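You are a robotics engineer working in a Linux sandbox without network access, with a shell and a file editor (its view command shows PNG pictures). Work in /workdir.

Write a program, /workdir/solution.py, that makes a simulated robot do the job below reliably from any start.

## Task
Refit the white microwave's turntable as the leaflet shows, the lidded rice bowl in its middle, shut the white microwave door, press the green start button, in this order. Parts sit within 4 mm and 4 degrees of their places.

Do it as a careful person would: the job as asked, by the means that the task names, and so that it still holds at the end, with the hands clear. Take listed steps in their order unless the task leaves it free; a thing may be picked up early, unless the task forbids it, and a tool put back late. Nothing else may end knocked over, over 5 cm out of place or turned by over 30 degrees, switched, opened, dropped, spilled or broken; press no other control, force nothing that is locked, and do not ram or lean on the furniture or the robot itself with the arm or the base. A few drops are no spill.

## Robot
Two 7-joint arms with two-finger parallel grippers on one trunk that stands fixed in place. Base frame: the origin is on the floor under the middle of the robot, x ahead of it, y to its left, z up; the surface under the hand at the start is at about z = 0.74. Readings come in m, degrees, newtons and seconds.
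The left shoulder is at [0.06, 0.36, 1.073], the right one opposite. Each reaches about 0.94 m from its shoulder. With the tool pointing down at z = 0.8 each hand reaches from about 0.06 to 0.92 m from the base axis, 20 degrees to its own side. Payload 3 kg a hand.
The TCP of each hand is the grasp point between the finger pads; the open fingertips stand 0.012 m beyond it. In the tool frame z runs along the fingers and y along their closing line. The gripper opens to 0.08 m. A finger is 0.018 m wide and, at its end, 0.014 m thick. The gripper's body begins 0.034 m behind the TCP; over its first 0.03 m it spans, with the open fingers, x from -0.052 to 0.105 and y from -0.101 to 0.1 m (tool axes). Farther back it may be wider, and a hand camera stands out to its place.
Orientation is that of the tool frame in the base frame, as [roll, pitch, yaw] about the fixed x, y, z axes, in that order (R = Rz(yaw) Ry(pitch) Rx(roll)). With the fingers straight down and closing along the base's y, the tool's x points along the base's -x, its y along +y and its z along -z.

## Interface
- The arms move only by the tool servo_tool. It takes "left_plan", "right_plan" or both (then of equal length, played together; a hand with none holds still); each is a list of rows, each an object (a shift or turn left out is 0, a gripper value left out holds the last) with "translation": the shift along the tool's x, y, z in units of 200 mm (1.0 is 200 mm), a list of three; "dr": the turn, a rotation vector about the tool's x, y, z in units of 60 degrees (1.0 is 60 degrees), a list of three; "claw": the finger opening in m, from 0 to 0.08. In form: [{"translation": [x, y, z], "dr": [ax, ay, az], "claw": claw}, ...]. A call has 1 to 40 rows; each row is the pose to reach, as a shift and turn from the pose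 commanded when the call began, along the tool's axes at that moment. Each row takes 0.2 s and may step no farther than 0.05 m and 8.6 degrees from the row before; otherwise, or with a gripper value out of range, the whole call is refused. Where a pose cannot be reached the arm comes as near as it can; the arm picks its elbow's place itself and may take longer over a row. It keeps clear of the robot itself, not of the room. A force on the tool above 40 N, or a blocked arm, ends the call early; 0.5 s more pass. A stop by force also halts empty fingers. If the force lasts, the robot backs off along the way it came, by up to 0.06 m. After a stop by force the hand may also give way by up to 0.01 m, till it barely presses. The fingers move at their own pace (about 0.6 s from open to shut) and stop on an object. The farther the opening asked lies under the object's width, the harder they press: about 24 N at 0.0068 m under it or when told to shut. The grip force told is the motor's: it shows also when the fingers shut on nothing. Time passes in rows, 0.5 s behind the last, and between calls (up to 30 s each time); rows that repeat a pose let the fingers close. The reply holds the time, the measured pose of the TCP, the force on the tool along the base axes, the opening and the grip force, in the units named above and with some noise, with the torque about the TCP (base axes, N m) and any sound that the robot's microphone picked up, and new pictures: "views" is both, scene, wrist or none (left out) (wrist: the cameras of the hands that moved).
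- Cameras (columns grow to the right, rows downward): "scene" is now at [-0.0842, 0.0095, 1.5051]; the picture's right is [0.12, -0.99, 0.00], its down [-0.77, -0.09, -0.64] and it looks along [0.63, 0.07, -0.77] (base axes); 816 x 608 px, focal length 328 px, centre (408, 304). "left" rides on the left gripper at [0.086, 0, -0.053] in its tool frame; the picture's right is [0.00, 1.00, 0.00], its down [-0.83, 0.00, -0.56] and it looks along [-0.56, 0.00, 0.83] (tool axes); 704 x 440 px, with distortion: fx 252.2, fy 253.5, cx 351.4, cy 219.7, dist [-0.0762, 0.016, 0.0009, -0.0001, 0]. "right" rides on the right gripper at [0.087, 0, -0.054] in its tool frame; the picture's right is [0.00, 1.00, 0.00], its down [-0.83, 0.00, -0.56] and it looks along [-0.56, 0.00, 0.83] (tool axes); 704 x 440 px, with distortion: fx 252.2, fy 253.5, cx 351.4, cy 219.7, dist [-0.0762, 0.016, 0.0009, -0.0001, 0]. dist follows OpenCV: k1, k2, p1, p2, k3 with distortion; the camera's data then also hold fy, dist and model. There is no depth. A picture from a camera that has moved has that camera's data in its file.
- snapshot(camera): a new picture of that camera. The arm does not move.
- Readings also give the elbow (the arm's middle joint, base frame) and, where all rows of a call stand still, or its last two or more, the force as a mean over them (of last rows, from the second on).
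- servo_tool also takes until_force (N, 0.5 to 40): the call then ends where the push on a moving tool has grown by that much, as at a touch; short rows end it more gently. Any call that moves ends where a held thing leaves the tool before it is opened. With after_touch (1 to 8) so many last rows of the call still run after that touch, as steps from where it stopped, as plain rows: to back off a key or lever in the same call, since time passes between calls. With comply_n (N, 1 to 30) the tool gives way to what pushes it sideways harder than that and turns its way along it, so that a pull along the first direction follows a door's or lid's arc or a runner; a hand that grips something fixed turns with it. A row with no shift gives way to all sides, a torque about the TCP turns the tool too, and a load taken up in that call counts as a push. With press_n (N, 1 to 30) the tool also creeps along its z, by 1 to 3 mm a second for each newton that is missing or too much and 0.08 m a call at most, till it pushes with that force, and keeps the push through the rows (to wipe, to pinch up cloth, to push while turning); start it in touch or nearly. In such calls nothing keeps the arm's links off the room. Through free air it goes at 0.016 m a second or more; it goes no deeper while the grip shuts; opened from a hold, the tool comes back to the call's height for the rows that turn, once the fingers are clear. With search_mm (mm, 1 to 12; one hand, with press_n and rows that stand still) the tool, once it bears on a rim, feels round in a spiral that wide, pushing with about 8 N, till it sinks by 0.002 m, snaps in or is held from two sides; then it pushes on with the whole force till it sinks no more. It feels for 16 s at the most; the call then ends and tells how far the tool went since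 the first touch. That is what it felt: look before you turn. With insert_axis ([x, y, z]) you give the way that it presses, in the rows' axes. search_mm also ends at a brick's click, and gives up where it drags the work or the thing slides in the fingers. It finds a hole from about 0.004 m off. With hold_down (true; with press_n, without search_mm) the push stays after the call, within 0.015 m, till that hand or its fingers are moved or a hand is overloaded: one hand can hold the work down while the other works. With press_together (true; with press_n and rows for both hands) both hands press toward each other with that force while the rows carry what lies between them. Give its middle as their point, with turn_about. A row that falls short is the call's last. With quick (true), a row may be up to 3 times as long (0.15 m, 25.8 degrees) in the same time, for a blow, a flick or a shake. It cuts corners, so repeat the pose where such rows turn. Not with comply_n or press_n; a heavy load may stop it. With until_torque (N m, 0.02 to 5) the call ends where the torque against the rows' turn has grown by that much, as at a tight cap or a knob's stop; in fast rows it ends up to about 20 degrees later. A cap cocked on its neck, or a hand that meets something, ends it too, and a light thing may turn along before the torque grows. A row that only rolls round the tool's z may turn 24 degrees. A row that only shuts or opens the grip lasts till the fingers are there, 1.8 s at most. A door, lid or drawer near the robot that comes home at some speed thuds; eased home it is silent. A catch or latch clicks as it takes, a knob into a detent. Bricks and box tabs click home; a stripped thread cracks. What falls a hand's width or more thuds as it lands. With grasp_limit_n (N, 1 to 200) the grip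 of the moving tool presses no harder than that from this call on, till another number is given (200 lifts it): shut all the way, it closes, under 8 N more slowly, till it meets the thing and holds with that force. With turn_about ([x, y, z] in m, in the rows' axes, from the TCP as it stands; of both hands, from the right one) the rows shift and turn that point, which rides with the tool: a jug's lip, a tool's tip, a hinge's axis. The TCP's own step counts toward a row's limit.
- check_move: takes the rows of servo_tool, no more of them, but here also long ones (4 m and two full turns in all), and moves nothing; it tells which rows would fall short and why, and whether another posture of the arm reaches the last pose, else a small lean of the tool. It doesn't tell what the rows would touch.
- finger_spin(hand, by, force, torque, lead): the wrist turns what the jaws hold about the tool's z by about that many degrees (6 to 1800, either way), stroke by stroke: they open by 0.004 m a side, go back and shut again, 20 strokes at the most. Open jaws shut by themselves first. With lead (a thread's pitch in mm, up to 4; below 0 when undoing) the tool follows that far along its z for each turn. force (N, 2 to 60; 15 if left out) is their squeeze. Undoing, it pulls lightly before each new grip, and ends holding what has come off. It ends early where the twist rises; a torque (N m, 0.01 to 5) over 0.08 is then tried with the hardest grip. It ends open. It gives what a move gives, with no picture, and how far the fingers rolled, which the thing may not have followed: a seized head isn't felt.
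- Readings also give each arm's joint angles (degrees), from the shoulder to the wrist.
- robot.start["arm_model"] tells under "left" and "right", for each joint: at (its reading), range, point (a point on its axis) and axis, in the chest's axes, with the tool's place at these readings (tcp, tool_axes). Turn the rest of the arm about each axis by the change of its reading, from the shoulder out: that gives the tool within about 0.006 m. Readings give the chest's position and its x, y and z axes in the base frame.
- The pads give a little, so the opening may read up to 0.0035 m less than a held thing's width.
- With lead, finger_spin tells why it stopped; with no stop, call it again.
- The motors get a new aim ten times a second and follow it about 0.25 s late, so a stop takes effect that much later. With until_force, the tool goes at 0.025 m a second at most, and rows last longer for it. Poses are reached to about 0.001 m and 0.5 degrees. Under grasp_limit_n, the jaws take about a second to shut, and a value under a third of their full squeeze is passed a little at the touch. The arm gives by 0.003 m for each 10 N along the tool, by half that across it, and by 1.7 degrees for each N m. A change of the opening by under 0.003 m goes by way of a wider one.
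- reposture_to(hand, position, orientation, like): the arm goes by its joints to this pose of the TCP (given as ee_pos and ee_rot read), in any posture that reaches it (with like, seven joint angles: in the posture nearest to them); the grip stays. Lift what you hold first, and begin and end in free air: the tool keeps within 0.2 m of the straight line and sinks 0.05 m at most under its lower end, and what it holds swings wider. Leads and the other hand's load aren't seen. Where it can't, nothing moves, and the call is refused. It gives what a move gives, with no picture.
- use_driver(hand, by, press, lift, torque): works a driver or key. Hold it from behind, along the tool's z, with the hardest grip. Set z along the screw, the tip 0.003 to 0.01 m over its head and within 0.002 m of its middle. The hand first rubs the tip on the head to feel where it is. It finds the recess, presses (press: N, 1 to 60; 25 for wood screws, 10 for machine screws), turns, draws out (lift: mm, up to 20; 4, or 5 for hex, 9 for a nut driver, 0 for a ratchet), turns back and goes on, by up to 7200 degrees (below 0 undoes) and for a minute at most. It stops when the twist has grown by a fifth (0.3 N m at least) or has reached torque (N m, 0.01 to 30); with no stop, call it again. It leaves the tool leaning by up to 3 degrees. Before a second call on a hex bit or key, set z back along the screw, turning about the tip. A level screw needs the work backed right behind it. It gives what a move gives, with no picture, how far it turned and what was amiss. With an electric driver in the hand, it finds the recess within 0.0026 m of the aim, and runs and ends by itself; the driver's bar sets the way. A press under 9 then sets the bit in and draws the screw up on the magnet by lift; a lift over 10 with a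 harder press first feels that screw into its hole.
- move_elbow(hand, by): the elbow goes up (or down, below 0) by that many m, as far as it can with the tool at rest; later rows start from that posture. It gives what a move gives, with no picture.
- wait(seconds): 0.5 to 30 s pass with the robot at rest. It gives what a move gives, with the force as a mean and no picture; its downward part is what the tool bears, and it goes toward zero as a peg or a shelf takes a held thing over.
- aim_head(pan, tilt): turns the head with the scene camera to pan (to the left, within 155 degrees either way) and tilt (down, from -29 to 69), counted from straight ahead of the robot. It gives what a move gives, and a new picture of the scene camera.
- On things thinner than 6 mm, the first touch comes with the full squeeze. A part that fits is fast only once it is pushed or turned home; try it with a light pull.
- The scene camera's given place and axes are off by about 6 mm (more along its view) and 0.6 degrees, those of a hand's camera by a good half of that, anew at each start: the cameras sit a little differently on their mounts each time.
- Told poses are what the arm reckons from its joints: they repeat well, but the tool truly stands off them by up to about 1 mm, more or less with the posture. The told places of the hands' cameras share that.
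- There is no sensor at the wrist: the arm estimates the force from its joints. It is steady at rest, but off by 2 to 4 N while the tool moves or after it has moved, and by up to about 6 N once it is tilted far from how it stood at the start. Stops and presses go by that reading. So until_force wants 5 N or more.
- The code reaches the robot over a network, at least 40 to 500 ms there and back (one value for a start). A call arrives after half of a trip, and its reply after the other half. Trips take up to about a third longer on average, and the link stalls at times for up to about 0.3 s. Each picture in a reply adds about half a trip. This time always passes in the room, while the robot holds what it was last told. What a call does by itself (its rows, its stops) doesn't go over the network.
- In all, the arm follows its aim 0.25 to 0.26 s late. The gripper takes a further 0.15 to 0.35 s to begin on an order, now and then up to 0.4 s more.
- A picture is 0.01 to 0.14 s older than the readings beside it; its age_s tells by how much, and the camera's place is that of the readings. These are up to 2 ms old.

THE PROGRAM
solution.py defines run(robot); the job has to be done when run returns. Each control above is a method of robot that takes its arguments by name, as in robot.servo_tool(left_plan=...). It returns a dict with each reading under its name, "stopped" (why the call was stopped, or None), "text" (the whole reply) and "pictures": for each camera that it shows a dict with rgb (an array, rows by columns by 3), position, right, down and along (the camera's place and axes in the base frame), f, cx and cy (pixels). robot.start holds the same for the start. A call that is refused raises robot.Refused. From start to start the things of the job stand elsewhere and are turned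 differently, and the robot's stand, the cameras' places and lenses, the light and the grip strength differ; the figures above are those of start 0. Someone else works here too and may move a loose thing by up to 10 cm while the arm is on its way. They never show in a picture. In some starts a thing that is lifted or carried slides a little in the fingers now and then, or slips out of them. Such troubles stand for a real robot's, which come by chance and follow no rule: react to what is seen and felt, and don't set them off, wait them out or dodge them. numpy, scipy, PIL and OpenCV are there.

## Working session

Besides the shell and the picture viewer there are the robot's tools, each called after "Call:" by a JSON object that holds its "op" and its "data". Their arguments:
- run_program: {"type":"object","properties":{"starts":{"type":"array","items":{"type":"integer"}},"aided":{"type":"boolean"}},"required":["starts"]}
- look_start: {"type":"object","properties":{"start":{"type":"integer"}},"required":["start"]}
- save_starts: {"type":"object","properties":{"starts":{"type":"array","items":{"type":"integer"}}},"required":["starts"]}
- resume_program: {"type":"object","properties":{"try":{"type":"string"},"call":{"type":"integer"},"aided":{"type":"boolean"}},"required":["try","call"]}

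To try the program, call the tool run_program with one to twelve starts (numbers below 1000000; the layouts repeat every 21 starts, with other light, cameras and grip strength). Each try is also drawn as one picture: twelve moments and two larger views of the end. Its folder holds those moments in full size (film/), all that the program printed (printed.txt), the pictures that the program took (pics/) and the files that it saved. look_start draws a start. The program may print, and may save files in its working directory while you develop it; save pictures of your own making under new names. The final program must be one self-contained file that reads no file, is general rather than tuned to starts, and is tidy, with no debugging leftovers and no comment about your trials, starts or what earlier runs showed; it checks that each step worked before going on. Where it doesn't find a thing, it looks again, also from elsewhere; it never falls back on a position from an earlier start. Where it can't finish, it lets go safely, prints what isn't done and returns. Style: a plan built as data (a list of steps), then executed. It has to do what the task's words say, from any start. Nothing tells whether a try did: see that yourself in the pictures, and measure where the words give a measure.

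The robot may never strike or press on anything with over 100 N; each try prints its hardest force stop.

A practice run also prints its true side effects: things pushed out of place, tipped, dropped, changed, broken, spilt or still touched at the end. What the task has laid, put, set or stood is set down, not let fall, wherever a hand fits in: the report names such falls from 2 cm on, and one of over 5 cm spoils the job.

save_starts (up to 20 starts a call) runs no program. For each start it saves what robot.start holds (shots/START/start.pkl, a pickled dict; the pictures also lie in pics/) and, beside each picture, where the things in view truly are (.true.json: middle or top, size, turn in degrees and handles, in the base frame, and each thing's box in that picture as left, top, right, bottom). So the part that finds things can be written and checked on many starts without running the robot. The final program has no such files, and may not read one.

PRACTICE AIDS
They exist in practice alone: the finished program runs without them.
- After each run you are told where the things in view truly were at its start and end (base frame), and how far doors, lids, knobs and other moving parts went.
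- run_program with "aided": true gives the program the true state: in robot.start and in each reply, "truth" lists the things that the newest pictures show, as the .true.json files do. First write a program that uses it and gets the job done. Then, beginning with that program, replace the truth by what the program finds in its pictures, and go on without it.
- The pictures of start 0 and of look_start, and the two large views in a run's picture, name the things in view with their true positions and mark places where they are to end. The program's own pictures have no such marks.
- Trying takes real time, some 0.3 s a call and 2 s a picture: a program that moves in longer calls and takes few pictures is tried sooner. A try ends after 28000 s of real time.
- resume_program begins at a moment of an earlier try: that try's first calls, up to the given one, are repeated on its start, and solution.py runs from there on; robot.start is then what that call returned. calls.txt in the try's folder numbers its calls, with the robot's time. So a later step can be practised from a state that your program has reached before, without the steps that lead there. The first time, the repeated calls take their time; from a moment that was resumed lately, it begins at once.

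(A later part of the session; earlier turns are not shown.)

View /workdir/pics/mont0.png

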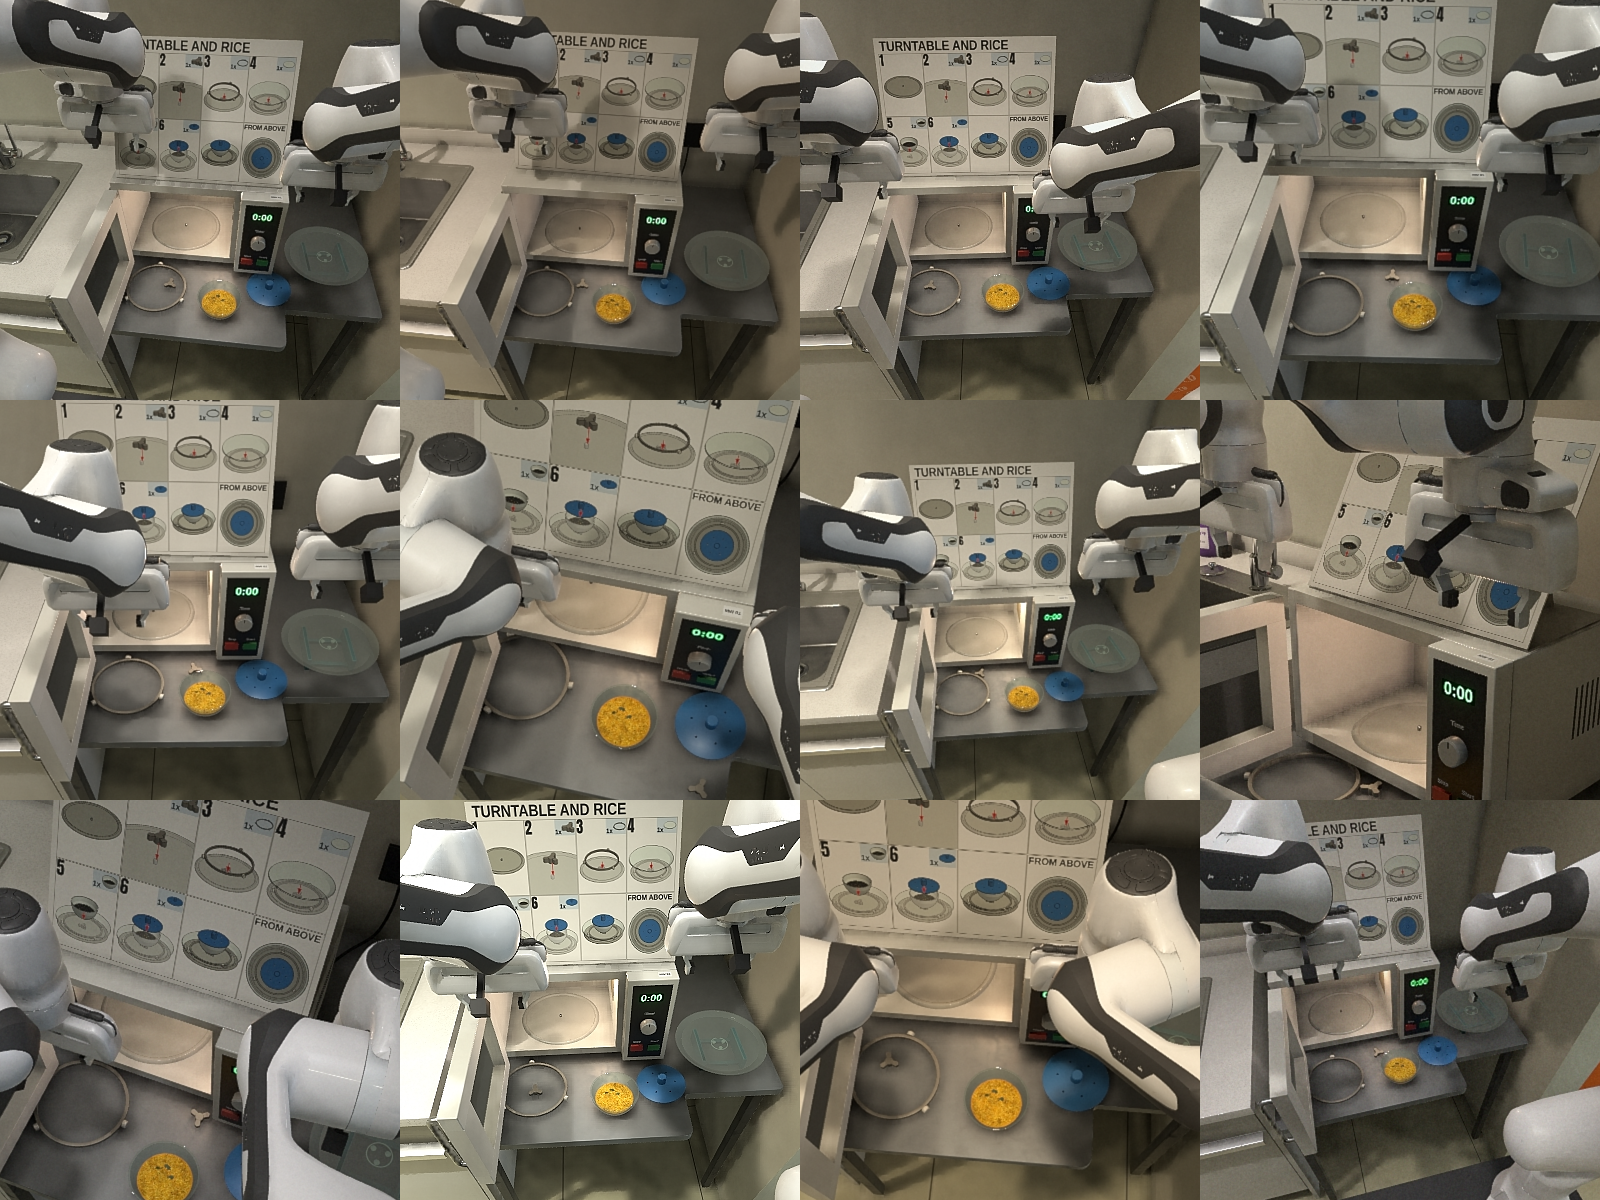

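View /workdir/pics/mont1.png

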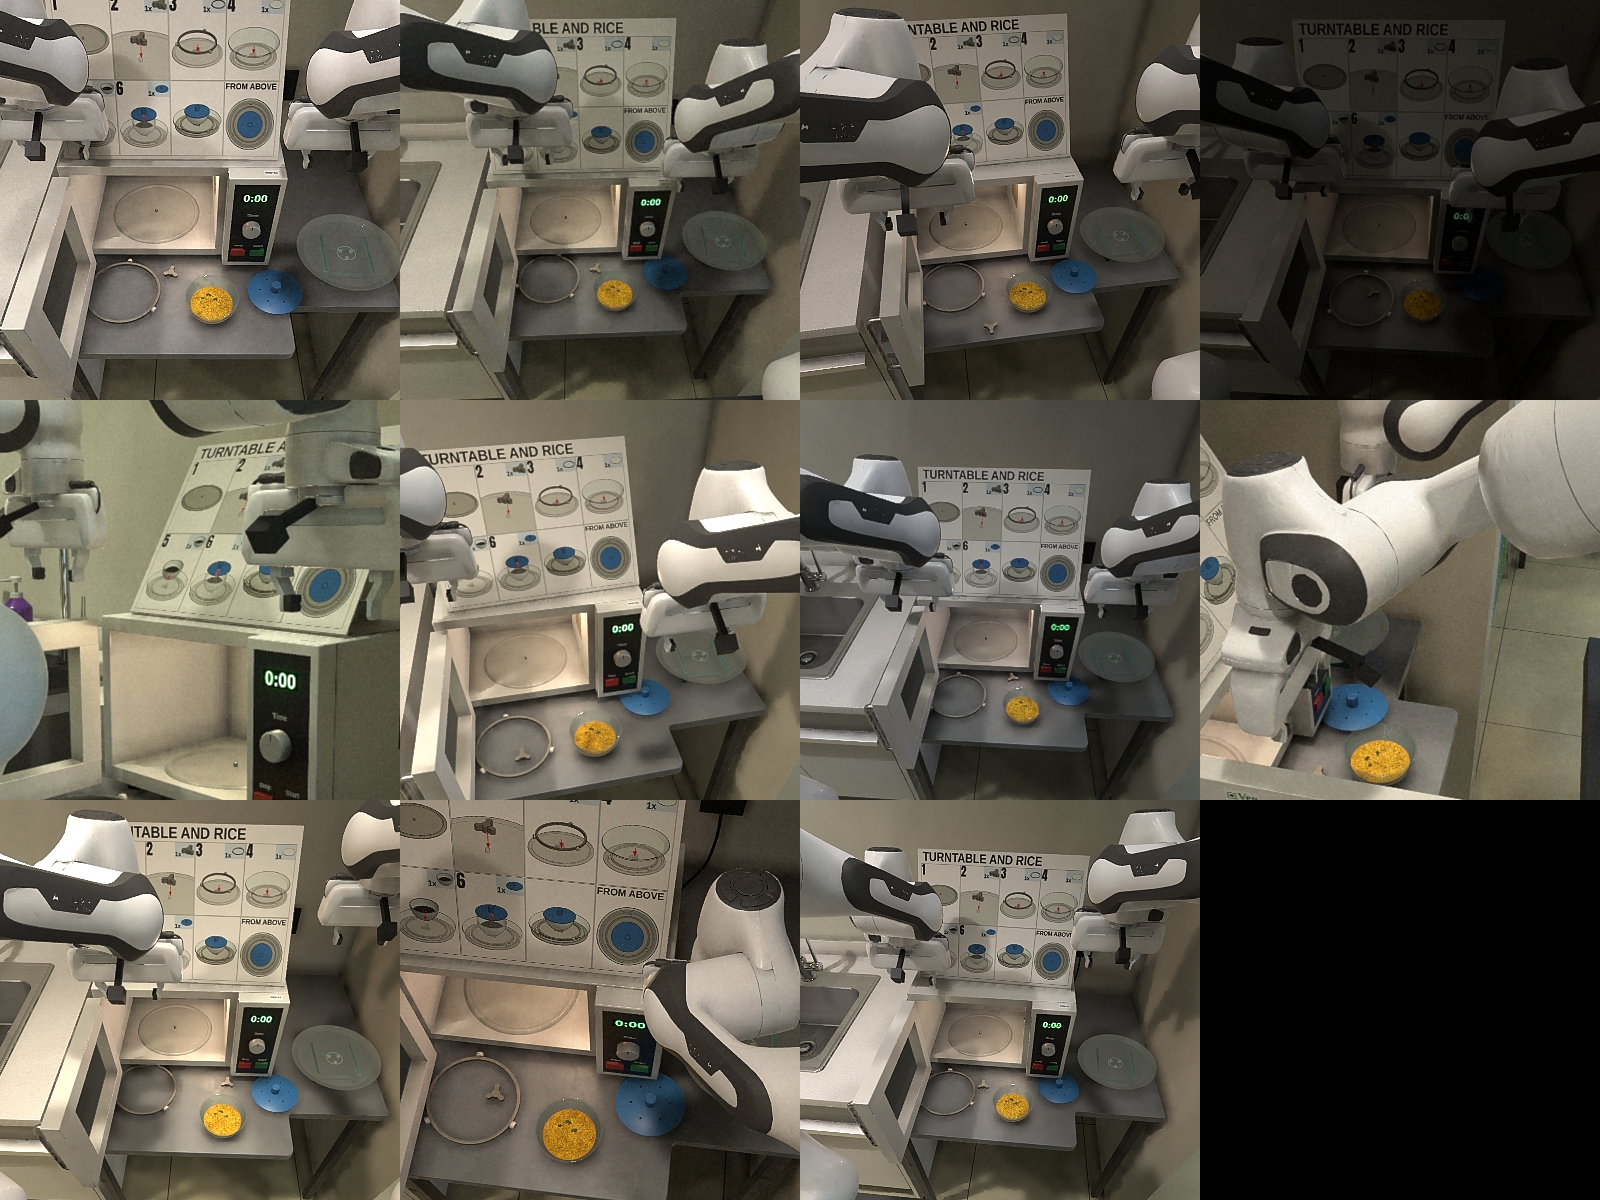

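```bash
cd /workdir; python3 -c "
import json,pickle,numpy as np
for s in range(23):
    th={}
    for c in ['scene','left','right']:
        for t in json.load(open(f'shots/{s}/pics/000_{c}.true.json'))['things']: th[t['name']]=t
    d=pickle.load(open(f'shots/{s}/start.pkl','rb'))
    sc=d['pictures']['scene']
    print('==',s,np.round(d['left_ee_pos'],2),np.round(d['right_ee_pos'],2),d['left_ee_rot'],'chest',d['chest position'][2],d.get('head pan, tilt'), np.round(sc['position'],2), sc['f'], sc['rgb'].shape, 'dist' in sc)
    g=lambda n:(str(th[n]['centre'][:3])+str(th[n].get('yaw',''))) if n in th else None
    print('   ring',g('roller ring'),'pl',g('small glass turntable'),'bowl',g('bowl of lemon rice'),'lid',g('splatter lid'),'cp',g('drive coupler'))
    dr=th.get('white microwave door',{})
    print('   door',dr.get('pivot'),dr.get('now'),'btn',g('green start button'),th.get('green start button',{}).get('axis'),[n for n in th if n not in ['roller ring','small glass turntable','bowl of lemon rice','splatter lid','drive coupler','white microwave door','green start button','white microwave time dial','turntable leaflet','red stop button','drying stand']])
"
```

```text
== 0 [0.61 0.3  1.12] [ 0.54 -0.18  1.06] [180.0, 0.0, -180.0] chest 1.0729 [6.8, 50.4] [-0.08  0.01  1.51] 328.0 (608, 816, 3) False
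   ring [0.498, 0.214, 0.747]-86.0 pl [0.643, -0.276, 0.784]-85.0 bowl [0.442, 0.026, 0.767]-90.0 lid [0.525, -0.112, 0.758]-85.0 cp [0.513, 0.175, 0.746]-93.0
   door [0.57, 0.328, 0.88] 90.0 btn [0.566, -0.085, 0.812] [1.0, 0.0, 0.0] []
== 1 [0.61 0.25 1.12] [ 0.6  -0.23  1.11] [180.0, 0.0, 179.9] chest 1.0729 [6.0, 50.2] [-0.08  0.01  1.51] 334.5 (608, 816, 3) False
   ring [0.495, 0.232, 0.747]-84.0 pl [0.638, -0.291, 0.784]-93.0 bowl [0.442, 0.026, 0.767]-90.0 lid [0.544, -0.112, 0.758]-93.0 cp [0.533, 0.124, 0.746]-86.0
   door [0.57, 0.328, 0.88] 90.0 btn [0.566, -0.085, 0.812] [1.0, 0.0, 0.0] []
== 2 [0.49 0.26 1.12] [ 0.49 -0.19  1.04] [-180.0, 0.0, -180.0] chest 1.0731 [-1.7, 50.1] [-0.08 -0.    1.51] 332.5 (608, 816, 3) False
   ring [0.539, 0.183, 0.747]-85.0 pl [0.673, -0.325, 0.784]-84.0 bowl [0.492, -0.024, 0.767]-90.0 lid [0.553, -0.163, 0.758]-84.0 cp [0.559, 0.186, 0.746]-98.0
   door [0.62, 0.278, 0.88] 90.0 btn [0.616, -0.135, 0.812] [1.0, 0.0, 0.0] []
== 3 [0.61 0.25 1.07] [ 0.56 -0.22  1.05] [-180.0, 0.0, 180.0] chest 1.073 [1.6, 48.7] [-0.08  0.    1.51] 423.4 (608, 816, 3) False
   ring [0.524, 0.179, 0.747]-78.0 pl [0.67, -0.351, 0.784]-97.0 bowl [0.492, -0.024, 0.767]-90.0 lid [0.589, -0.165, 0.758]-97.0 cp [0.613, 0.028, 0.746]-92.0
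   door [0.62, 0.278, 0.88] 90.0 btn [0.616, -0.135, 0.812] [1.0, 0.0, 0.0] []
== 4 [0.46 0.14 1.03] [ 0.49 -0.26  1.06] [180.0, 0.0, 180.0] chest 1.073 [-0.8, 50.4] [-0.08 -0.    1.51] 402.8 (608, 816, 3) False
   ring [0.552, 0.161, 0.747]-84.0 pl [0.658, -0.345, 0.784]-93.0 bowl [0.492, -0.024, 0.767]-90.0 lid [0.564, -0.166, 0.758]-93.0 cp [0.602, 0.0, 0.746]-73.0
   door [0.62, 0.278, 0.88] 90.0 btn [0.616, -0.135, 0.812] [1.0, 0.0, 0.0] []
== 5 [0.57 0.15 1.06] [ 0.51 -0.29  1.13] [180.0, 0.0, -180.0] chest 1.0731 None [ 0.13 -0.1   1.88] 663.1 (608, 816, 3) False
   ring [0.574, 0.146, 0.747]60.0 pl [0.637, -0.397, 0.784]-98.0 bowl [0.525, -0.058, 0.767]-83.0 lid [0.558, -0.211, 0.758]-98.0 cp [0.442, -0.212, 0.746]-107.0
   door [0.62, 0.228, 0.88] 90.0 btn [0.616, -0.185, 0.812] [1.0, 0.0, 0.0] []
== 6 [0.54 0.15 1.06] [ 0.51 -0.32  1.12] [-180.0, 0.1, -180.0] chest 1.073 [-4.3, 49.2] [-0.08 -0.01  1.51] 306.2 (608, 816, 3) False
   ring [0.546, 0.067, 0.747]-85.0 pl [0.672, -0.423, 0.784]-82.0 bowl [0.492, -0.124, 0.767]-90.0 lid [0.545, -0.266, 0.758]-82.0 cp [0.625, 0.003, 0.746]-118.0
   door [0.62, 0.178, 0.88] 90.0 btn [0.616, -0.235, 0.812] [1.0, 0.0, 0.0] []
== 7 [0.5  0.19 1.1 ] [ 0.49 -0.26  1.12] [-180.0, 0.0, -180.0] chest 1.0731 None [-0.13 -0.77  1.37] 806.1 (608, 816, 3) False
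   ring [0.533, 0.115, 0.747]-82.0 pl [0.61, -0.381, 0.784]-90.0 bowl [0.442, -0.074, 0.767]-90.0 lid [0.506, -0.207, 0.758]-90.0 cp [0.59, 0.02, 0.746]-82.0
   door [0.57, 0.228, 0.88] 90.0 btn [0.566, -0.185, 0.812] [1.0, 0.0, 0.0] []
== 8 [0.48 0.1  1.05] [ 0.52 -0.3   1.1 ] [-180.0, 0.0, -180.0] chest 1.073 None [ 0.1  -0.27  1.88] 684.5 (608, 816, 3) False
   ring [0.523, 0.13, 0.747]-67.0 pl [0.6, -0.4, 0.784]-94.0 bowl [0.431, -0.073, 0.767]-94.0 lid [0.508, -0.22, 0.758]-94.0 cp [0.57, -0.086, 0.746]-143.0
   door [0.57, 0.228, 0.88] 90.0 btn [0.566, -0.185, 0.812] [1.0, 0.0, 0.0] []
== 9 [0.46 0.15 1.06] [ 0.5  -0.26  1.09] [-179.9, -0.3, -179.7] chest 1.0731 [-3.1, 52.6] [-0.09 -0.    1.5 ] 362.5 (608, 816, 3) False
   ring [0.502, 0.132, 0.747]-83.0 pl [0.598, -0.376, 0.784]-90.0 bowl [0.442, -0.074, 0.767]-90.0 lid [0.495, -0.202, 0.758]-90.0 cp [0.494, 0.127, 0.746]-85.0
   door [0.57, 0.228, 0.88] 90.0 btn [0.566, -0.185, 0.812] [1.0, 0.0, 0.0] []
== 10 [0.5  0.27 1.07] [ 0.52 -0.11  1.07] [180.0, 0.0, -180.0] chest 1.073 None [ 0.08 -0.    1.89] 631.0 (608, 816, 3) False
   ring [0.491, 0.225, 0.747]-102.0 pl [0.579, -0.311, 0.784]-100.0 bowl [0.442, 0.026, 0.767]-90.0 lid [0.508, -0.122, 0.758]-100.0 cp [0.519, 0.241, 0.746]-78.0
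   door [0.57, 0.328, 0.88] 90.0 btn [0.566, -0.085, 0.812] [1.0, 0.0, 0.0] ['turntable drive shaft']
== 11 [0.49 0.01 1.13] [ 0.45 -0.39  1.04] [180.0, 0.0, -180.0] chest 1.073 [-14.6, 53.1] [-0.09 -0.02  1.5 ] 316.6 (608, 816, 3) False
   ring [0.526, 0.022, 0.747]-92.0 pl [0.674, -0.477, 0.784]-84.0 bowl [0.492, -0.174, 0.767]-90.0 lid [0.552, -0.315, 0.758]-84.0 cp [0.598, -0.125, 0.746]-71.0
   door [0.62, 0.128, 0.88] 90.0 btn [0.616, -0.285, 0.812] [1.0, 0.0, 0.0] []
== 12 [0.55 0.27 1.05] [ 0.53 -0.25  1.05] [-180.0, 0.0, 180.0] chest 1.0731 [0.2, 54.0] [-0.09  0.    1.5 ] 398.3 (608, 816, 3) False
   ring [0.453, 0.176, 0.747]-94.0 pl [0.542, -0.359, 0.784]-93.0 bowl [0.401, -0.029, 0.767]-85.0 lid [0.449, -0.179, 0.758]-93.0 cp [0.509, 0.066, 0.746]-100.0
   door [0.52, 0.278, 0.88] 90.0 btn [0.516, -0.135, 0.812] [1.0, 0.0, 0.0] ['turntable drive shaft']
== 13 [0.56 0.12 1.1 ] [ 0.55 -0.27  1.03] [180.0, 0.0, -180.0] chest 1.073 [-3.4, 52.0] [-0.09 -0.    1.5 ] 340.7 (608, 816, 3) False
   ring [0.524, 0.106, 0.747]-105.0 pl [0.613, -0.41, 0.784]-96.0 bowl [0.442, -0.074, 0.767]-90.0 lid [0.528, -0.227, 0.758]-96.0 cp [0.552, -0.029, 0.746]-111.0
   door [0.57, 0.228, 0.88] 90.0 btn [0.566, -0.185, 0.812] [1.0, 0.0, 0.0] []
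== 14 [0.41 0.05 1.11] [ 0.43 -0.39  1.11] [-180.0, 0.0, -180.0] chest 1.0731 [-8.9, 49.2] [-0.08 -0.01  1.51] 360.2 (608, 816, 3) False
   ring [0.575, 0.019, 0.747]-89.0 pl [0.666, -0.492, 0.784]-88.0 bowl [0.492, -0.174, 0.767]-90.0 lid [0.558, -0.32, 0.758]-88.0 cp [0.418, -0.067, 0.746]90.0
   door [0.62, 0.128, 0.88] 90.0 btn [0.616, -0.285, 0.812] [1.0, 0.0, 0.0] []
== 15 [0.52 0.25 1.03] [ 0.46 -0.17  1.03] [180.0, 0.0, -180.0] chest 1.0731 [3.5, 52.9] [-0.09  0.    1.5 ] 341.1 (608, 816, 3) False
   ring [0.434, 0.135, 0.747]-90.0 pl [0.645, -0.331, 0.784]-76.0 bowl [0.407, -0.028, 0.767]-94.0 lid [0.502, -0.188, 0.758]-76.0 cp [0.456, 0.109, 0.746]-64.0
   door [0.52, 0.278, 0.88] 90.0 btn [0.516, -0.135, 0.812] [1.0, 0.0, 0.0] ['turntable drive shaft']
== 16 [0.55 0.15 1.09] [ 0.5  -0.37  1.08] [179.9, 0.0, 180.0] chest 1.0731 None [-0.17 -0.86  1.16] 835.2 (608, 816, 3) False
   ring [0.539, 0.079, 0.747]-76.0 pl [0.672, -0.444, 0.784]-95.0 bowl [0.492, -0.124, 0.767]-90.0 lid [0.583, -0.262, 0.758]-95.0 cp [0.562, 0.094, 0.746]-54.0
   door [0.62, 0.178, 0.88] 90.0 btn [0.616, -0.235, 0.812] [1.0, 0.0, 0.0] []
== 17 [0.58 0.16 1.12] [ 0.43 -0.3   1.07] [179.9, -0.1, 179.8] chest 1.0729 [-12.1, 44.9] [-0.08 -0.02  1.51] 409.6 (608, 816, 3) False
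   ring [0.528, 0.063, 0.747]-81.0 pl [0.699, -0.46, 0.784]-94.0 bowl [0.492, -0.124, 0.767]-90.0 lid [0.61, -0.278, 0.758]-94.0 cp [0.492, 0.045, 0.746]-89.0
   door [0.62, 0.178, 0.88] 90.0 btn [0.616, -0.235, 0.812] [1.0, 0.0, 0.0] []
== 18 [0.53 0.24 1.08] [ 0.59 -0.25  1.04] [-180.0, 0.0, 179.9] chest 1.073 [3.7, 47.7] [-0.08  0.01  1.51] 317.7 (608, 816, 3) False
   ring [0.553, 0.176, 0.747]-83.0 pl [0.718, -0.327, 0.784]-83.0 bowl [0.492, -0.024, 0.767]-90.0 lid [0.594, -0.167, 0.758]-83.0 cp [0.638, 0.011, 0.746]-73.0
   door [0.62, 0.278, 0.88] 90.0 btn [0.616, -0.135, 0.812] [1.0, 0.0, 0.0] []
== 19 [0.54 0.16 1.04] [ 0.57 -0.3   1.04] [180.0, 0.0, -180.0] chest 1.0729 None [0.29 0.7  1.54] 664.6 (608, 816, 3) False
   ring [0.551, 0.171, 0.747]-87.0 pl [0.679, -0.338, 0.784]-91.0 bowl [0.492, -0.024, 0.767]-90.0 lid [0.579, -0.162, 0.758]-91.0 cp [0.591, 0.014, 0.746]-57.0
   door [0.62, 0.278, 0.88] 90.0 btn [0.616, -0.135, 0.812] [1.0, 0.0, 0.0] []
== 20 [0.46 0.16 1.09] [ 0.61 -0.31  1.12] [180.0, 0.0, -179.9] chest 1.073 [2.3, 53.0] [-0.09  0.    1.5 ] 342.9 (608, 816, 3) False
   ring [0.474, 0.176, 0.747]135.0 pl [0.577, -0.351, 0.784]-90.0 bowl [0.37, -0.033, 0.767]-92.0 lid [0.473, -0.177, 0.758]-90.0 cp [0.506, -0.049, 0.746]-94.0
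   door [0.52, 0.278, 0.88] 90.0 btn [0.516, -0.135, 0.812] [1.0, 0.0, 0.0] []
== 21 [0.55 0.36 1.13] [ 0.56 -0.18  1.04] [180.0, 0.1, 179.9] chest 1.0729 None [ 0.08 -0.09  1.9 ] 664.2 (608, 816, 3) False
   ring [0.498, 0.214, 0.747]-86.0 pl [0.643, -0.276, 0.784]-85.0 bowl [0.442, 0.026, 0.767]-90.0 lid [0.525, -0.112, 0.758]-85.0 cp [0.513, 0.175, 0.746]-93.0
   door [0.57, 0.328, 0.88] 90.0 btn [0.566, -0.085, 0.812] [1.0, 0.0, 0.0] []
== 22 [0.63 0.31 1.05] [ 0.65 -0.18  1.11] [180.0, 0.0, 179.9] chest 1.0729 [5.2, 50.2] [-0.08  0.01  1.51] 310.5 (608, 816, 3) False
   ring [0.495, 0.232, 0.747]-84.0 pl [0.638, -0.291, 0.784]-93.0 bowl [0.442, 0.026, 0.767]-90.0 lid [0.544, -0.112, 0.758]-93.0 cp [0.533, 0.124, 0.746]-86.0
   door [0.57, 0.328, 0.88] 90.0 btn [0.566, -0.085, 0.812] [1.0, 0.0, 0.0] []
```

Call:
{"op": "look_start", "data": {"start": 21}}

```text
t: 0.0
left_ee_pos: [0.5487, 0.3593, 1.1267]
left_ee_rot: [180.0, 0.1, 179.9]
left_wrist_force: [0.0, 0.0, 0.0]
left_wrist_torque: [0.0, 0.0, 0.0]
left_opening: 0.0801
left_grip_force: 0.0
left_joint angles: [0.0, -12.3, 0.1, 124.0, 0.0, 68.2, 0.0]
left_elbow: [0.074, 0.3601, 1.3991]
right_ee_pos: [0.5612, -0.178, 1.0409]
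right_ee_rot: [180.0, 0.0, -180.0]
right_wrist_force: [0.0, 0.0, 0.0]
right_wrist_torque: [0.0, 0.0, 0.0]
right_opening: 0.0801
right_grip_force: 0.0
right_joint angles: [16.0, -0.6, 3.9, 123.9, 0.0, 56.7, 19.9]
right_elbow: [0.134, -0.3329, 1.3901]
chest position: [-0.0001, 0.0, 1.0729]
chest axes: [[1.0, -0.0002, 0.0], [0.0002, 1.0, 0.0], [0.0, 0.0, 1.0]]
pictures: runs/003_start21/pics/000_scene.png, runs/003_start21/pics/000_right.png, runs/003_start21/pics/000_left.png
```

View /workdir/runs/003_start21/pics/000_scene.png

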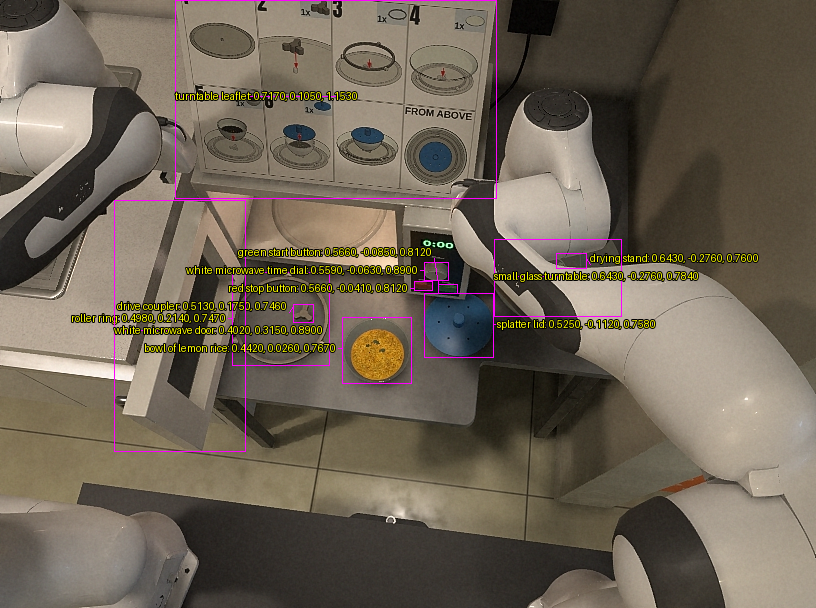

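```bash
cd /workdir; grep -ho '{"name": "turntable drive shaft[^}]*}' shots/*/pics/*.true.json; python3 -c "
from PIL import Image
im=Image.open('shots/21/pics/000_scene.png').crop((180,0,520,200)).resize((1360,800),Image.LANCZOS); im.save('pics/leaf.png')
"
```

```text
{"name": "turntable drive shaft", "centre": [0.731, 0.16, 0.787], "moves": "turns", "axis": [0.0, 0.0, 1.0], "pivot": [0.731, 0.16, 0.782], "now": 0.0, "shut_open": [0.0, 90.0]}
{"name": "turntable drive shaft", "centre": [0.731, 0.16, 0.787], "moves": "turns", "axis": [0.0, 0.0, 1.0], "pivot": [0.731, 0.16, 0.782], "now": 0.0, "shut_open": [0.0, 90.0], "box": [504, 253, 510, 259]}
{"name": "turntable drive shaft", "centre": [0.731, 0.16, 0.787], "moves": "turns", "axis": [0.0, 0.0, 1.0], "pivot": [0.731, 0.16, 0.782], "now": 0.0, "shut_open": [0.0, 90.0]}
{"name": "turntable drive shaft", "centre": [0.681, 0.11, 0.787], "moves": "turns", "axis": [0.0, 0.0, 1.0], "pivot": [0.681, 0.11, 0.782], "now": 0.0, "shut_open": [0.0, 90.0], "box": [251, 217, 256, 223]}
{"name": "turntable drive shaft", "centre": [0.681, 0.11, 0.787], "moves": "turns", "axis": [0.0, 0.0, 1.0], "pivot": [0.681, 0.11, 0.782], "now": 0.0, "shut_open": [0.0, 90.0]}
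{"name": "turntable drive shaft", "centre": [0.681, 0.11, 0.787], "moves": "turns", "axis": [0.0, 0.0, 1.0], "pivot": [0.681, 0.11, 0.782], "now": 0.0, "shut_open": [0.0, 90.0]}
{"name": "turntable drive shaft", "centre": [0.681, 0.11, 0.787], "moves": "turns", "axis": [0.0, 0.0, 1.0], "pivot": [0.681, 0.11, 0.782], "now": 0.0, "shut_open": [0.0, 90.0], "box": [256, 243, 261, 250]}
{"name": "turntable drive shaft", "centre": [0.681, 0.11, 0.787], "moves": "turns", "axis": [0.0, 0.0, 1.0], "pivot": [0.681, 0.11, 0.782], "now": 0.0, "shut_open": [0.0, 90.0], "box": [510, 271, 516, 277]}
{"name": "turntable drive shaft", "centre": [0.681, 0.11, 0.787], "moves": "turns", "axis": [0.0, 0.0, 1.0], "pivot": [0.681, 0.11, 0.782], "now": 0.0, "shut_open": [0.0, 90.0]}
```

View /workdir/pics/leaf.png

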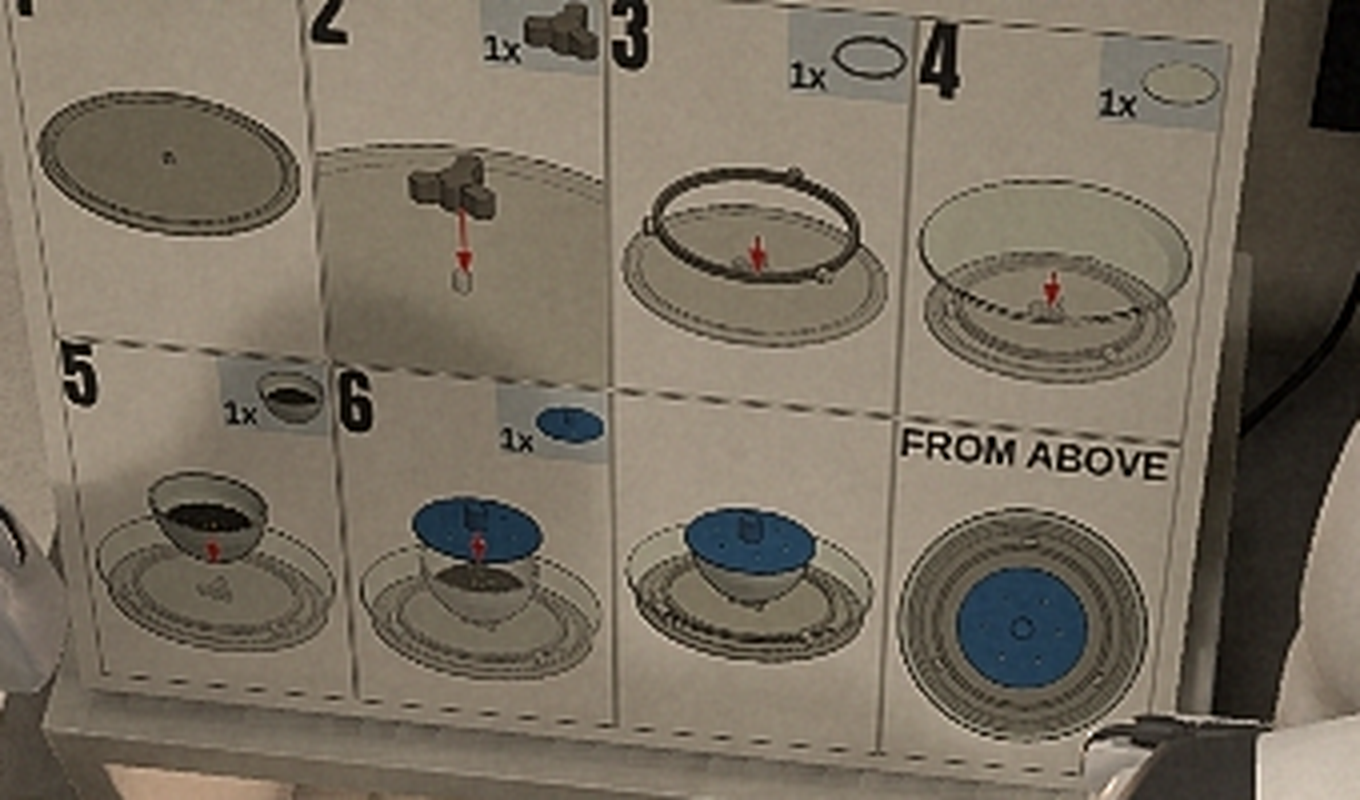

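```bash
mkdir -p /workdir/dev && cd /workdir/dev && cat > kin.py <<'EOF'
import numpy as np, pickle
from scipy.spatial.transform import Rotation as Rot
from scipy.optimize import least_squares
def rodr(a,t):
    K=np.array([[0,-a[2],a[1]],[a[2],0,-a[0]],[-a[1],a[0],0]])
    return np.eye(3)+np.sin(t)*K+(1-np.cos(t))*K@K
class Arm:
    def __init__(s,start,hand):
        m=start['arm_model'][hand]; c=np.array(start['chest position'])
        s.q0=np.array(m['at']); s.rng=np.array(m['range']); s.pt=np.array(m['point'])+c
        s.ax=np.array(m['axis']); s.ax/=np.linalg.norm(s.ax,axis=1)[:,None]
        s.tcp=np.array(m['tcp'])+c; s.R=Rot.from_matrix(np.array(m['tool_axes']).T).as_matrix()
    def fk(s,q):
        R=np.eye(3); t=np.zeros(3); P=[];A=[]
        for i in range(7):
            P.append(R@s.pt[i]+t); A.append(R@s.ax[i])
            Ri=rodr(s.ax[i],np.radians(q[i]-s.q0[i]))
            t=t+R@(s.pt[i]-Ri@s.pt[i]); R=R@Ri
        return R@s.tcp+t,R@s.R,np.array(P),np.array(A)
    def ik(s,p,R,q0,w=1e-5,margin=3):
        def f(q):
            a,B,_,_=s.fk(q)
            return np.r_[a-p,0.3*Rot.from_matrix(B@R.T).as_rotvec(),w*(q-q0)]
        lo,hi=s.rng[:,0]+margin,s.rng[:,1]-margin
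        r=least_squares(f,np.clip(q0,lo+.01,hi-.01),bounds=(lo,hi),max_nfev=60)
        return r.x,np.linalg.norm(r.fun[:6])
def tool(yaw,dip,roll=0):
    """z points along heading yaw, dip below level; roll 0: camera on top"""
    y,d=np.radians([yaw,dip])
    z=np.array([np.cos(y)*np.cos(d),np.sin(y)*np.cos(d),-np.sin(d)])
    x=np.array([np.cos(y)*np.sin(d),np.sin(y)*np.sin(d),np.cos(d)])
    return np.c_[x,np.cross(z,x),z]@rodr([0,0,1],np.radians(roll))
def load(s): return pickle.load(open(f'/workdir/shots/{s}/start.pkl','rb'))
EOF
cat > t1.py <<'EOF'
from kin import *
np.set_printoptions(precision=3,suppress=True,linewidth=200)
st=load(0)
rng=np.random.default_rng(0)
for hand in ['right','left']:
  A=Arm(st,hand)
  for p in [(0.731,0.16,0.792),(0.781,-0.04,0.792)]:
    for yaw in ([0,20,35] if hand=='right' else [0,-10]):
      for roll in [0,180]:
        q,e=A.ik(np.array(p),tool(yaw,40,roll),np.array([20,30,0,100,0,0,-160 if roll==0 else 0.]))
        _,_,P,_=A.fk(q)
        print(hand,p,yaw,roll,q.round(),round(e,4),'elbow',P[3],'wrist',P[5])
EOF
python3 t1.py
```

```text
right (0.731, 0.16, 0.792) 0 0 [  64.   77.  -41.   64.  -12.   15. -106.] 0.0 elbow [ 0.249 -0.093  1.081] wrist [0.557 0.075 0.907]
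right (0.731, 0.16, 0.792) 0 180 [ 67.  80. -46.  65.   1.  15.  67.] 0.0 elbow [ 0.238 -0.086  1.071] wrist [0.55  0.079 0.899]
right (0.731, 0.16, 0.792) 20 0 [  59.   75.  -31.   70.    5.   -4. -144.] 0.0 elbow [ 0.265 -0.106  1.088] wrist [0.557 0.041 0.871]
right (0.731, 0.16, 0.792) 20 180 [ 59.  75. -31.  69.  13.  -4.  29.] 0.0 elbow [ 0.261 -0.103  1.085] wrist [0.55  0.049 0.866]
right (0.731, 0.16, 0.792) 35 0 [  41.   71.   -7.   70.   -6.  -10. -167.] 0.0 elbow [ 0.311 -0.152  1.101] wrist [0.567 0.021 0.859]
right (0.731, 0.16, 0.792) 35 180 [ 42.  71.  -5.  70.   3. -10.   4.] 0.0 elbow [ 0.308 -0.15   1.1  ] wrist [0.558 0.032 0.858]
right (0.781, -0.04, 0.792) 0 0 [  57.   70.  -38.   89.   17.   -9. -144.] 0.0 elbow [ 0.277 -0.121  1.122] wrist [ 0.576 -0.091  0.87 ]
right (0.781, -0.04, 0.792) 0 180 [ 57.  70. -37.  88.  25.  -9.  27.] 0.0 elbow [ 0.275 -0.119  1.119] wrist [ 0.572 -0.08   0.865]
right (0.781, -0.04, 0.792) 20 0 [  31.   61.  -10.   90.   -1.  -21. -169.] 0.0 elbow [ 0.337 -0.207  1.153] wrist [ 0.586 -0.13   0.859]
right (0.781, -0.04, 0.792) 20 180 [ 29.  61.  -5.  90.   7. -21.   1.] 0.0 elbow [ 0.34  -0.212  1.153] wrist [ 0.58  -0.115  0.858]
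right (0.781, -0.04, 0.792) 35 0 [  10.   63.   11.   88.  -26.  -19. -176.] 0.0 elbow [ 0.37  -0.287  1.146] wrist [ 0.609 -0.168  0.858]
right (0.781, -0.04, 0.792) 35 180 [  8.  63.  15.  89. -17. -19.  -6.] 0.0 elbow [ 0.371 -0.292  1.147] wrist [ 0.599 -0.155  0.858]
left (0.731, 0.16, 0.792) 0 0 [  41.   55.  -20.  111.   22.  -29. -168.] 0.0 elbow [0.308 0.184 1.192] wrist [0.517 0.178 0.859]
left (0.731, 0.16, 0.792) 0 180 [ 36.  54. -13. 110.  28. -30.   2.] 0.0 elbow [0.316 0.198 1.194] wrist [0.516 0.163 0.858]
left (0.731, 0.16, 0.792) -10 0 [  34.   53.  -18.  112.    0.  -30. -161.] 0.0089 elbow [0.323 0.215 1.201] wrist [0.532 0.221 0.868]
left (0.731, 0.16, 0.792) -10 180 [ 34.  53. -18. 112.   0. -30.  19.] 0.009 elbow [0.323 0.215 1.201] wrist [0.532 0.221 0.868]
left (0.781, -0.04, 0.792) 0 0 [  61.   75.  -43.   77.    8.    1. -128.] 0.0 elbow [0.265 0.107 1.094] wrist [0.588 0.029 0.884]
left (0.781, -0.04, 0.792) 0 180 [ 62.  77. -44.  77.  15.   1.  46.] 0.0 elbow [0.261 0.103 1.088] wrist [0.583 0.023 0.878]
left (0.781, -0.04, 0.792) -10 0 [  54.   72.  -33.   79.   10.   -7. -147.] 0.0 elbow [0.286 0.126 1.107] wrist [0.587 0.043 0.869]
left (0.781, -0.04, 0.792) -10 180 [ 54.  72. -32.  78.  19.  -7.  25.] 0.0 elbow [0.283 0.123 1.104] wrist [0.581 0.034 0.864]
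```

```bash
cd /workdir/dev && cat > xlib.py <<'EOF'
import json, cv2
np.set_printoptions(precision=4,suppress=True,linewidth=200)
class X:
    def __init__(s,robot):
        s.r=robot; s.last=dict(robot.start); s.n=0
    def up(s,rep):
        s.last.update(rep); return rep
    def pose(s,h):
        return np.array(s.last[h+'_ee_pos']),Rot.from_euler('xyz',s.last[h+'_ee_rot'],degrees=True).as_matrix()
    def q(s,h): return np.array(s.last[h+'_joint angles'])
    def log(s,h,tag=''):
        l=s.last
        print(tag,'t',l['t'],'p',l[h+'_ee_pos'],'F',l[h+'_wrist_force'],'T',l[h+'_wrist_torque'],'open',l[h+'_opening'],l[h+'_grip_force'],'q',s.q(h).round().astype(int).tolist(),l.get('stopped') or '',l.get('sound') or '')
    def lin(s,h,p=None,R=None,claw=None,step=0.03,ang=7,hold=0,**kw):
        while True:
            p0,R0=s.pose(h)
            p=p0 if p is None else np.array(p,float); R=R0 if R is None else R
            d=R0.T@(p-p0); w=np.degrees(Rot.from_matrix(R0.T@R).as_rotvec())
            n=int(max(1,np.ceil(np.linalg.norm(d)/step),np.ceil(np.linalg.norm(w)/ang)))
            m=min(n,40-hold)
            rows=[dict(translation=(d*k/n/0.2).tolist(),dr=(w*k/n/60).tolist()) for k in list(range(1,m+1))+[m]*hold]
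            if claw is not None:
                for r in rows: r['claw']=claw
            s.last.pop('sound',None)
            rep=s.up(s.r.servo_tool(**{h+'_plan':rows},**kw))
            if m==n or rep['stopped']: return rep
    def grip(s,h,c,**kw):
        return s.up(s.r.servo_tool(**{h+'_plan':[dict(claw=c)]*2},**kw))
    def post(s,h,p,R,like=None):
        kw={} if like is None else dict(like=[float(a) for a in like])
        return s.up(s.r.reposture_to(hand=h,position=[float(a) for a in p],orientation=Rot.from_matrix(R).as_euler('xyz',degrees=True).tolist(),**kw))
    def snap(s,c):
        rep=s.r.snapshot(camera=c); s.rep=rep
        return rep['pictures'][c]
    def truth(s,name):
        for t in s.rep.get('truth',[]):
            if name in t['name']: return t
EOF
cat > e1.py <<'EOF'
def run(robot):
    x=X(robot); h='right'
    x.lin('left',(0.35,0.45,1.2))
    x.lin(h,(0.42,-0.1,1.06))
    x.post(h,(0.45,0.05,0.98),tool(20,60),[40,40,-10,120,0,-10,-160]); x.log(h)
    print(x.last['text'])
    for p,R in [((0.50,0.10,0.95),tool(20,50)),((0.533,0.124,0.80),tool(20,56)),((0.56,0.13,0.775),tool(20,50)),((0.55,0.14,0.9),tool(20,35)),((0.62,0.14,0.84),tool(20,35)),((0.70,0.15,0.83),tool(20,35)),((0.72,0.156,0.805),tool(20,38)),((0.55,0.12,0.84),tool(20,35)),((0.53,0.12,0.95),tool(25,10)),((0.5,0.05,1.0),tool(20,50))]:
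        x.lin(h,p,R); x.log(h); x.snap(h)
    x.post(h,(0.48,0.08,0.98),tool(20,50,180),[40,40,-10,120,0,-10,20]); x.log(h)
    for p,R in [((0.50,0.12,0.95),tool(15,40,180)),((0.62,0.14,0.90),tool(15,36,180)),((0.75,0.165,0.865),tool(15,36,180)),((0.55,0.12,0.93),tool(15,36,180))]:
        x.lin(h,p,R); x.log(h); x.snap(h)
    print(x.rep.keys()); print(x.rep['truth'])
EOF
cat > mk.sh <<'EOF'
#!/bin/bash
cd /workdir/dev; cat kin.py xlib.py "$@" > ../solution.py
EOF
chmod +x mk.sh; ./mk.sh e1.py
```

```text
(no output)
```

Call:
{"op": "run_program", "data": {"starts": [1], "aided": true}}

```text
start 1: the program ran to its end; ended at 45 s after 32 calls; force stops 0; side effects: none; picture: runs/004_start1/film.png
truly, at the start (base frame, m): roller ring middle [0.495, 0.232, 0.747], turned -84.0 degrees; small glass turntable middle [0.638, -0.291, 0.784], turned -93.0 degrees; bowl of lemon rice middle [0.442, 0.026, 0.767], turned -90.0 degrees; splatter lid middle [0.544, -0.112, 0.758], turned -93.0 degrees; drive coupler middle [0.533, 0.124, 0.746], turned -86.0 degrees; white microwave door middle [0.402, 0.315, 0.89], turned to 90.0 degrees (shut 0.0, open 90.0); green start button middle [0.566, -0.085, 0.812], slid to -0.0 (shut 0.0, open 0.003); turntable leaflet middle [0.766, 0.098, 1.153], turned -93.0 degrees; white microwave time dial middle [0.559, -0.063, 0.89], turned to 0.0 degrees (shut 0.0, open 300.0); red stop button middle [0.566, -0.041, 0.812], slid to -0.0 (shut 0.0, open 0.003); drying stand middle [0.638, -0.291, 0.76], turned -93.0 degrees
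truly, at the end (base frame, m): roller ring middle [0.495, 0.232, 0.747], turned -84.0 degrees; small glass turntable middle [0.638, -0.291, 0.784], turned -93.0 degrees; bowl of lemon rice middle [0.442, 0.026, 0.767], turned -90.0 degrees; splatter lid middle [0.544, -0.112, 0.758], turned -93.0 degrees; drive coupler middle [0.533, 0.124, 0.746], turned -86.0 degrees; white microwave door middle [0.402, 0.315, 0.89], turned to 90.0 degrees (shut 0.0, open 90.0); green start button middle [0.566, -0.085, 0.812], slid to -0.0 (shut 0.0, open 0.003); white microwave time dial middle [0.559, -0.063, 0.89], turned to 0.0 degrees (shut 0.0, open 300.0); red stop button middle [0.566, -0.041, 0.812], slid to -0.0 (shut 0.0, open 0.003); turntable drive shaft middle [0.731, 0.16, 0.787], turned to 0.0 degrees (shut 0.0, open 90.0); turntable leaflet middle [0.766, 0.098, 1.153], turned -93.0 degrees
truly, parts that move: white microwave door turns from 0 (shut) to 90 (open) degrees: 90 at the start, 90 to 90 on the way, 90 at the end; green start button slides from 0 (shut) to 3 (open) mm: -0 at the start, -0 to -0 on the way, -0 at the end; white microwave time dial turns from 0 (shut) to 300 (open) degrees: 0 at the start, 0 to 0 on the way, 0 at the end; red stop button slides from 0 (shut) to 3 (open) mm: -0 at the start, -0 to -0 on the way, -0 at the end; turntable drive shaft turns from 0 (shut) to 90 (open) degrees: 0 at the start, 0 to 0 on the way, 0 at the end
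.5, 2.0] T [0.14, 0.0, -0.15] open 0.0799 0.1 q [108, 39, -67, 124, -54, -4, 100]  
 t 40.9 p [0.6194, 0.1409, 0.8999] F [-2.9, -0.5, 3.0] T [-0.02, -0.07, -0.18] open 0.0799 0.1 q [86, 56, -57, 103, -42, -9, 94]  
 t 42.7 p [0.6738, 0.1593, 0.8839] F [-0.6, -3.0, 2.7] T [0.0, 0.12, -0.03] open 0.0799 0.0 q [72, 59, -46, 89, -41, -4, 88] stopped in row 4 (right hand): the arm was blocked; the commanded pose is now the measured one 
 t 44.9 p [0.5511, 0.1198, 0.9298] F [-1.3, -1.7, 2.3] T [0.29, 0.07, 0.04] open 0.0799 0.1 q [103, 53, -68, 119, -40, -13, 94]  
dict_keys(['stopped', 'text', 'taken', 'truth', 'pictures'])
[{'name': 'roller ring', 'centre': [0.495, 0.232, 0.747], 'size': [0.175, 0.183, 0.014], 'yaw': -84.0, 'tilt': 0, 'foot_top_z': [0.74, 0.754]}, {'name': 'small glass turntable', 'centre': [0.638, -0.291, 0.784], 'size': [0.245, 0.245, 0.022], 'yaw': -93.0, 'tilt': 0, 'foot_top_z': [0.773, 0.795]}, {'name': 'bowl of lemon rice', 'centre': [0.442, 0.026, 0.767], 'size': [0.121, 0.121, 0.055], 'yaw': -90.0, 'tilt': 0, 'foot_top_z': [0.74, 0.795]}, {'name': 'splatter lid', 'centre': [0.544, -0.112, 0.758], 'size': [0.128, 0.128, 0.036], 'yaw': -93.0, 'tilt': 0, 'foot_top_z': [0.74, 0.776]}, {'name': 'drive coupler', 'centre': [0.533, 0.124, 0.746], 'size': [0.035, 0.032, 0.012], 'yaw': -86.0, 'tilt': 0, 'foot_top_z': [0.74, 0.752]}, {'name': 'white microwave door', 'centre': [0.402, 0.315, 0.89], 'handles': [[0.265, 0.364, 0.89]], 'moves': 'turns', 'axis': [0.0, 0.0, -1.0], 'pivot': [0.57, 0.328, 0.88], 'now': 90.0, 'shut_open': [0.0, 90.0]}, {'name': 'green start button', 'centre': [0.566, -0.085, 0.812], 'handles': [[0.562, -0.085, 0.812]], 'moves': 'slides', 'axis': [1.0, 0.0, 0.0], 'now': -0.0, 'shut_open': [0.0, 0.003]}, {'name': 'white microwave time dial',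 'centre': [0.559, -0.063, 0.89], 'handles': [[0.556, -0.063, 0.89]], 'moves': 'turns', 'axis': [1.0, 0.0, 0.0], 'pivot': [0.568, -0.063, 0.89], 'now': 0.0, 'shut_open': [0.0, 300.0]}, {'name': 'red stop button', 'centre': [0.566, -0.041, 0.812], 'handles': [[0.562, -0.041, 0.812]], 'moves': 'slides', 'axis': [1.0, 0.0, 0.0], 'now': -0.0, 'shut_open': [0.0, 0.003]}, {'name': 'turntable drive shaft', 'centre': [0.731, 0.16, 0.787], 'moves': 'turns', 'axis': [0.0, 0.0, 1.0], 'pivot': [0.731, 0.16, 0.782], 'now': 0.0, 'shut_open': [0.0, 90.0]}, {'name': 'turntable leaflet', 'centre': [0.766, 0.098, 1.153], 'size': [0.42, 0.193, 0.265], 'yaw': -93.0, 'tilt': 0, 'foot_top_z': [1.02, 1.285]}]
```

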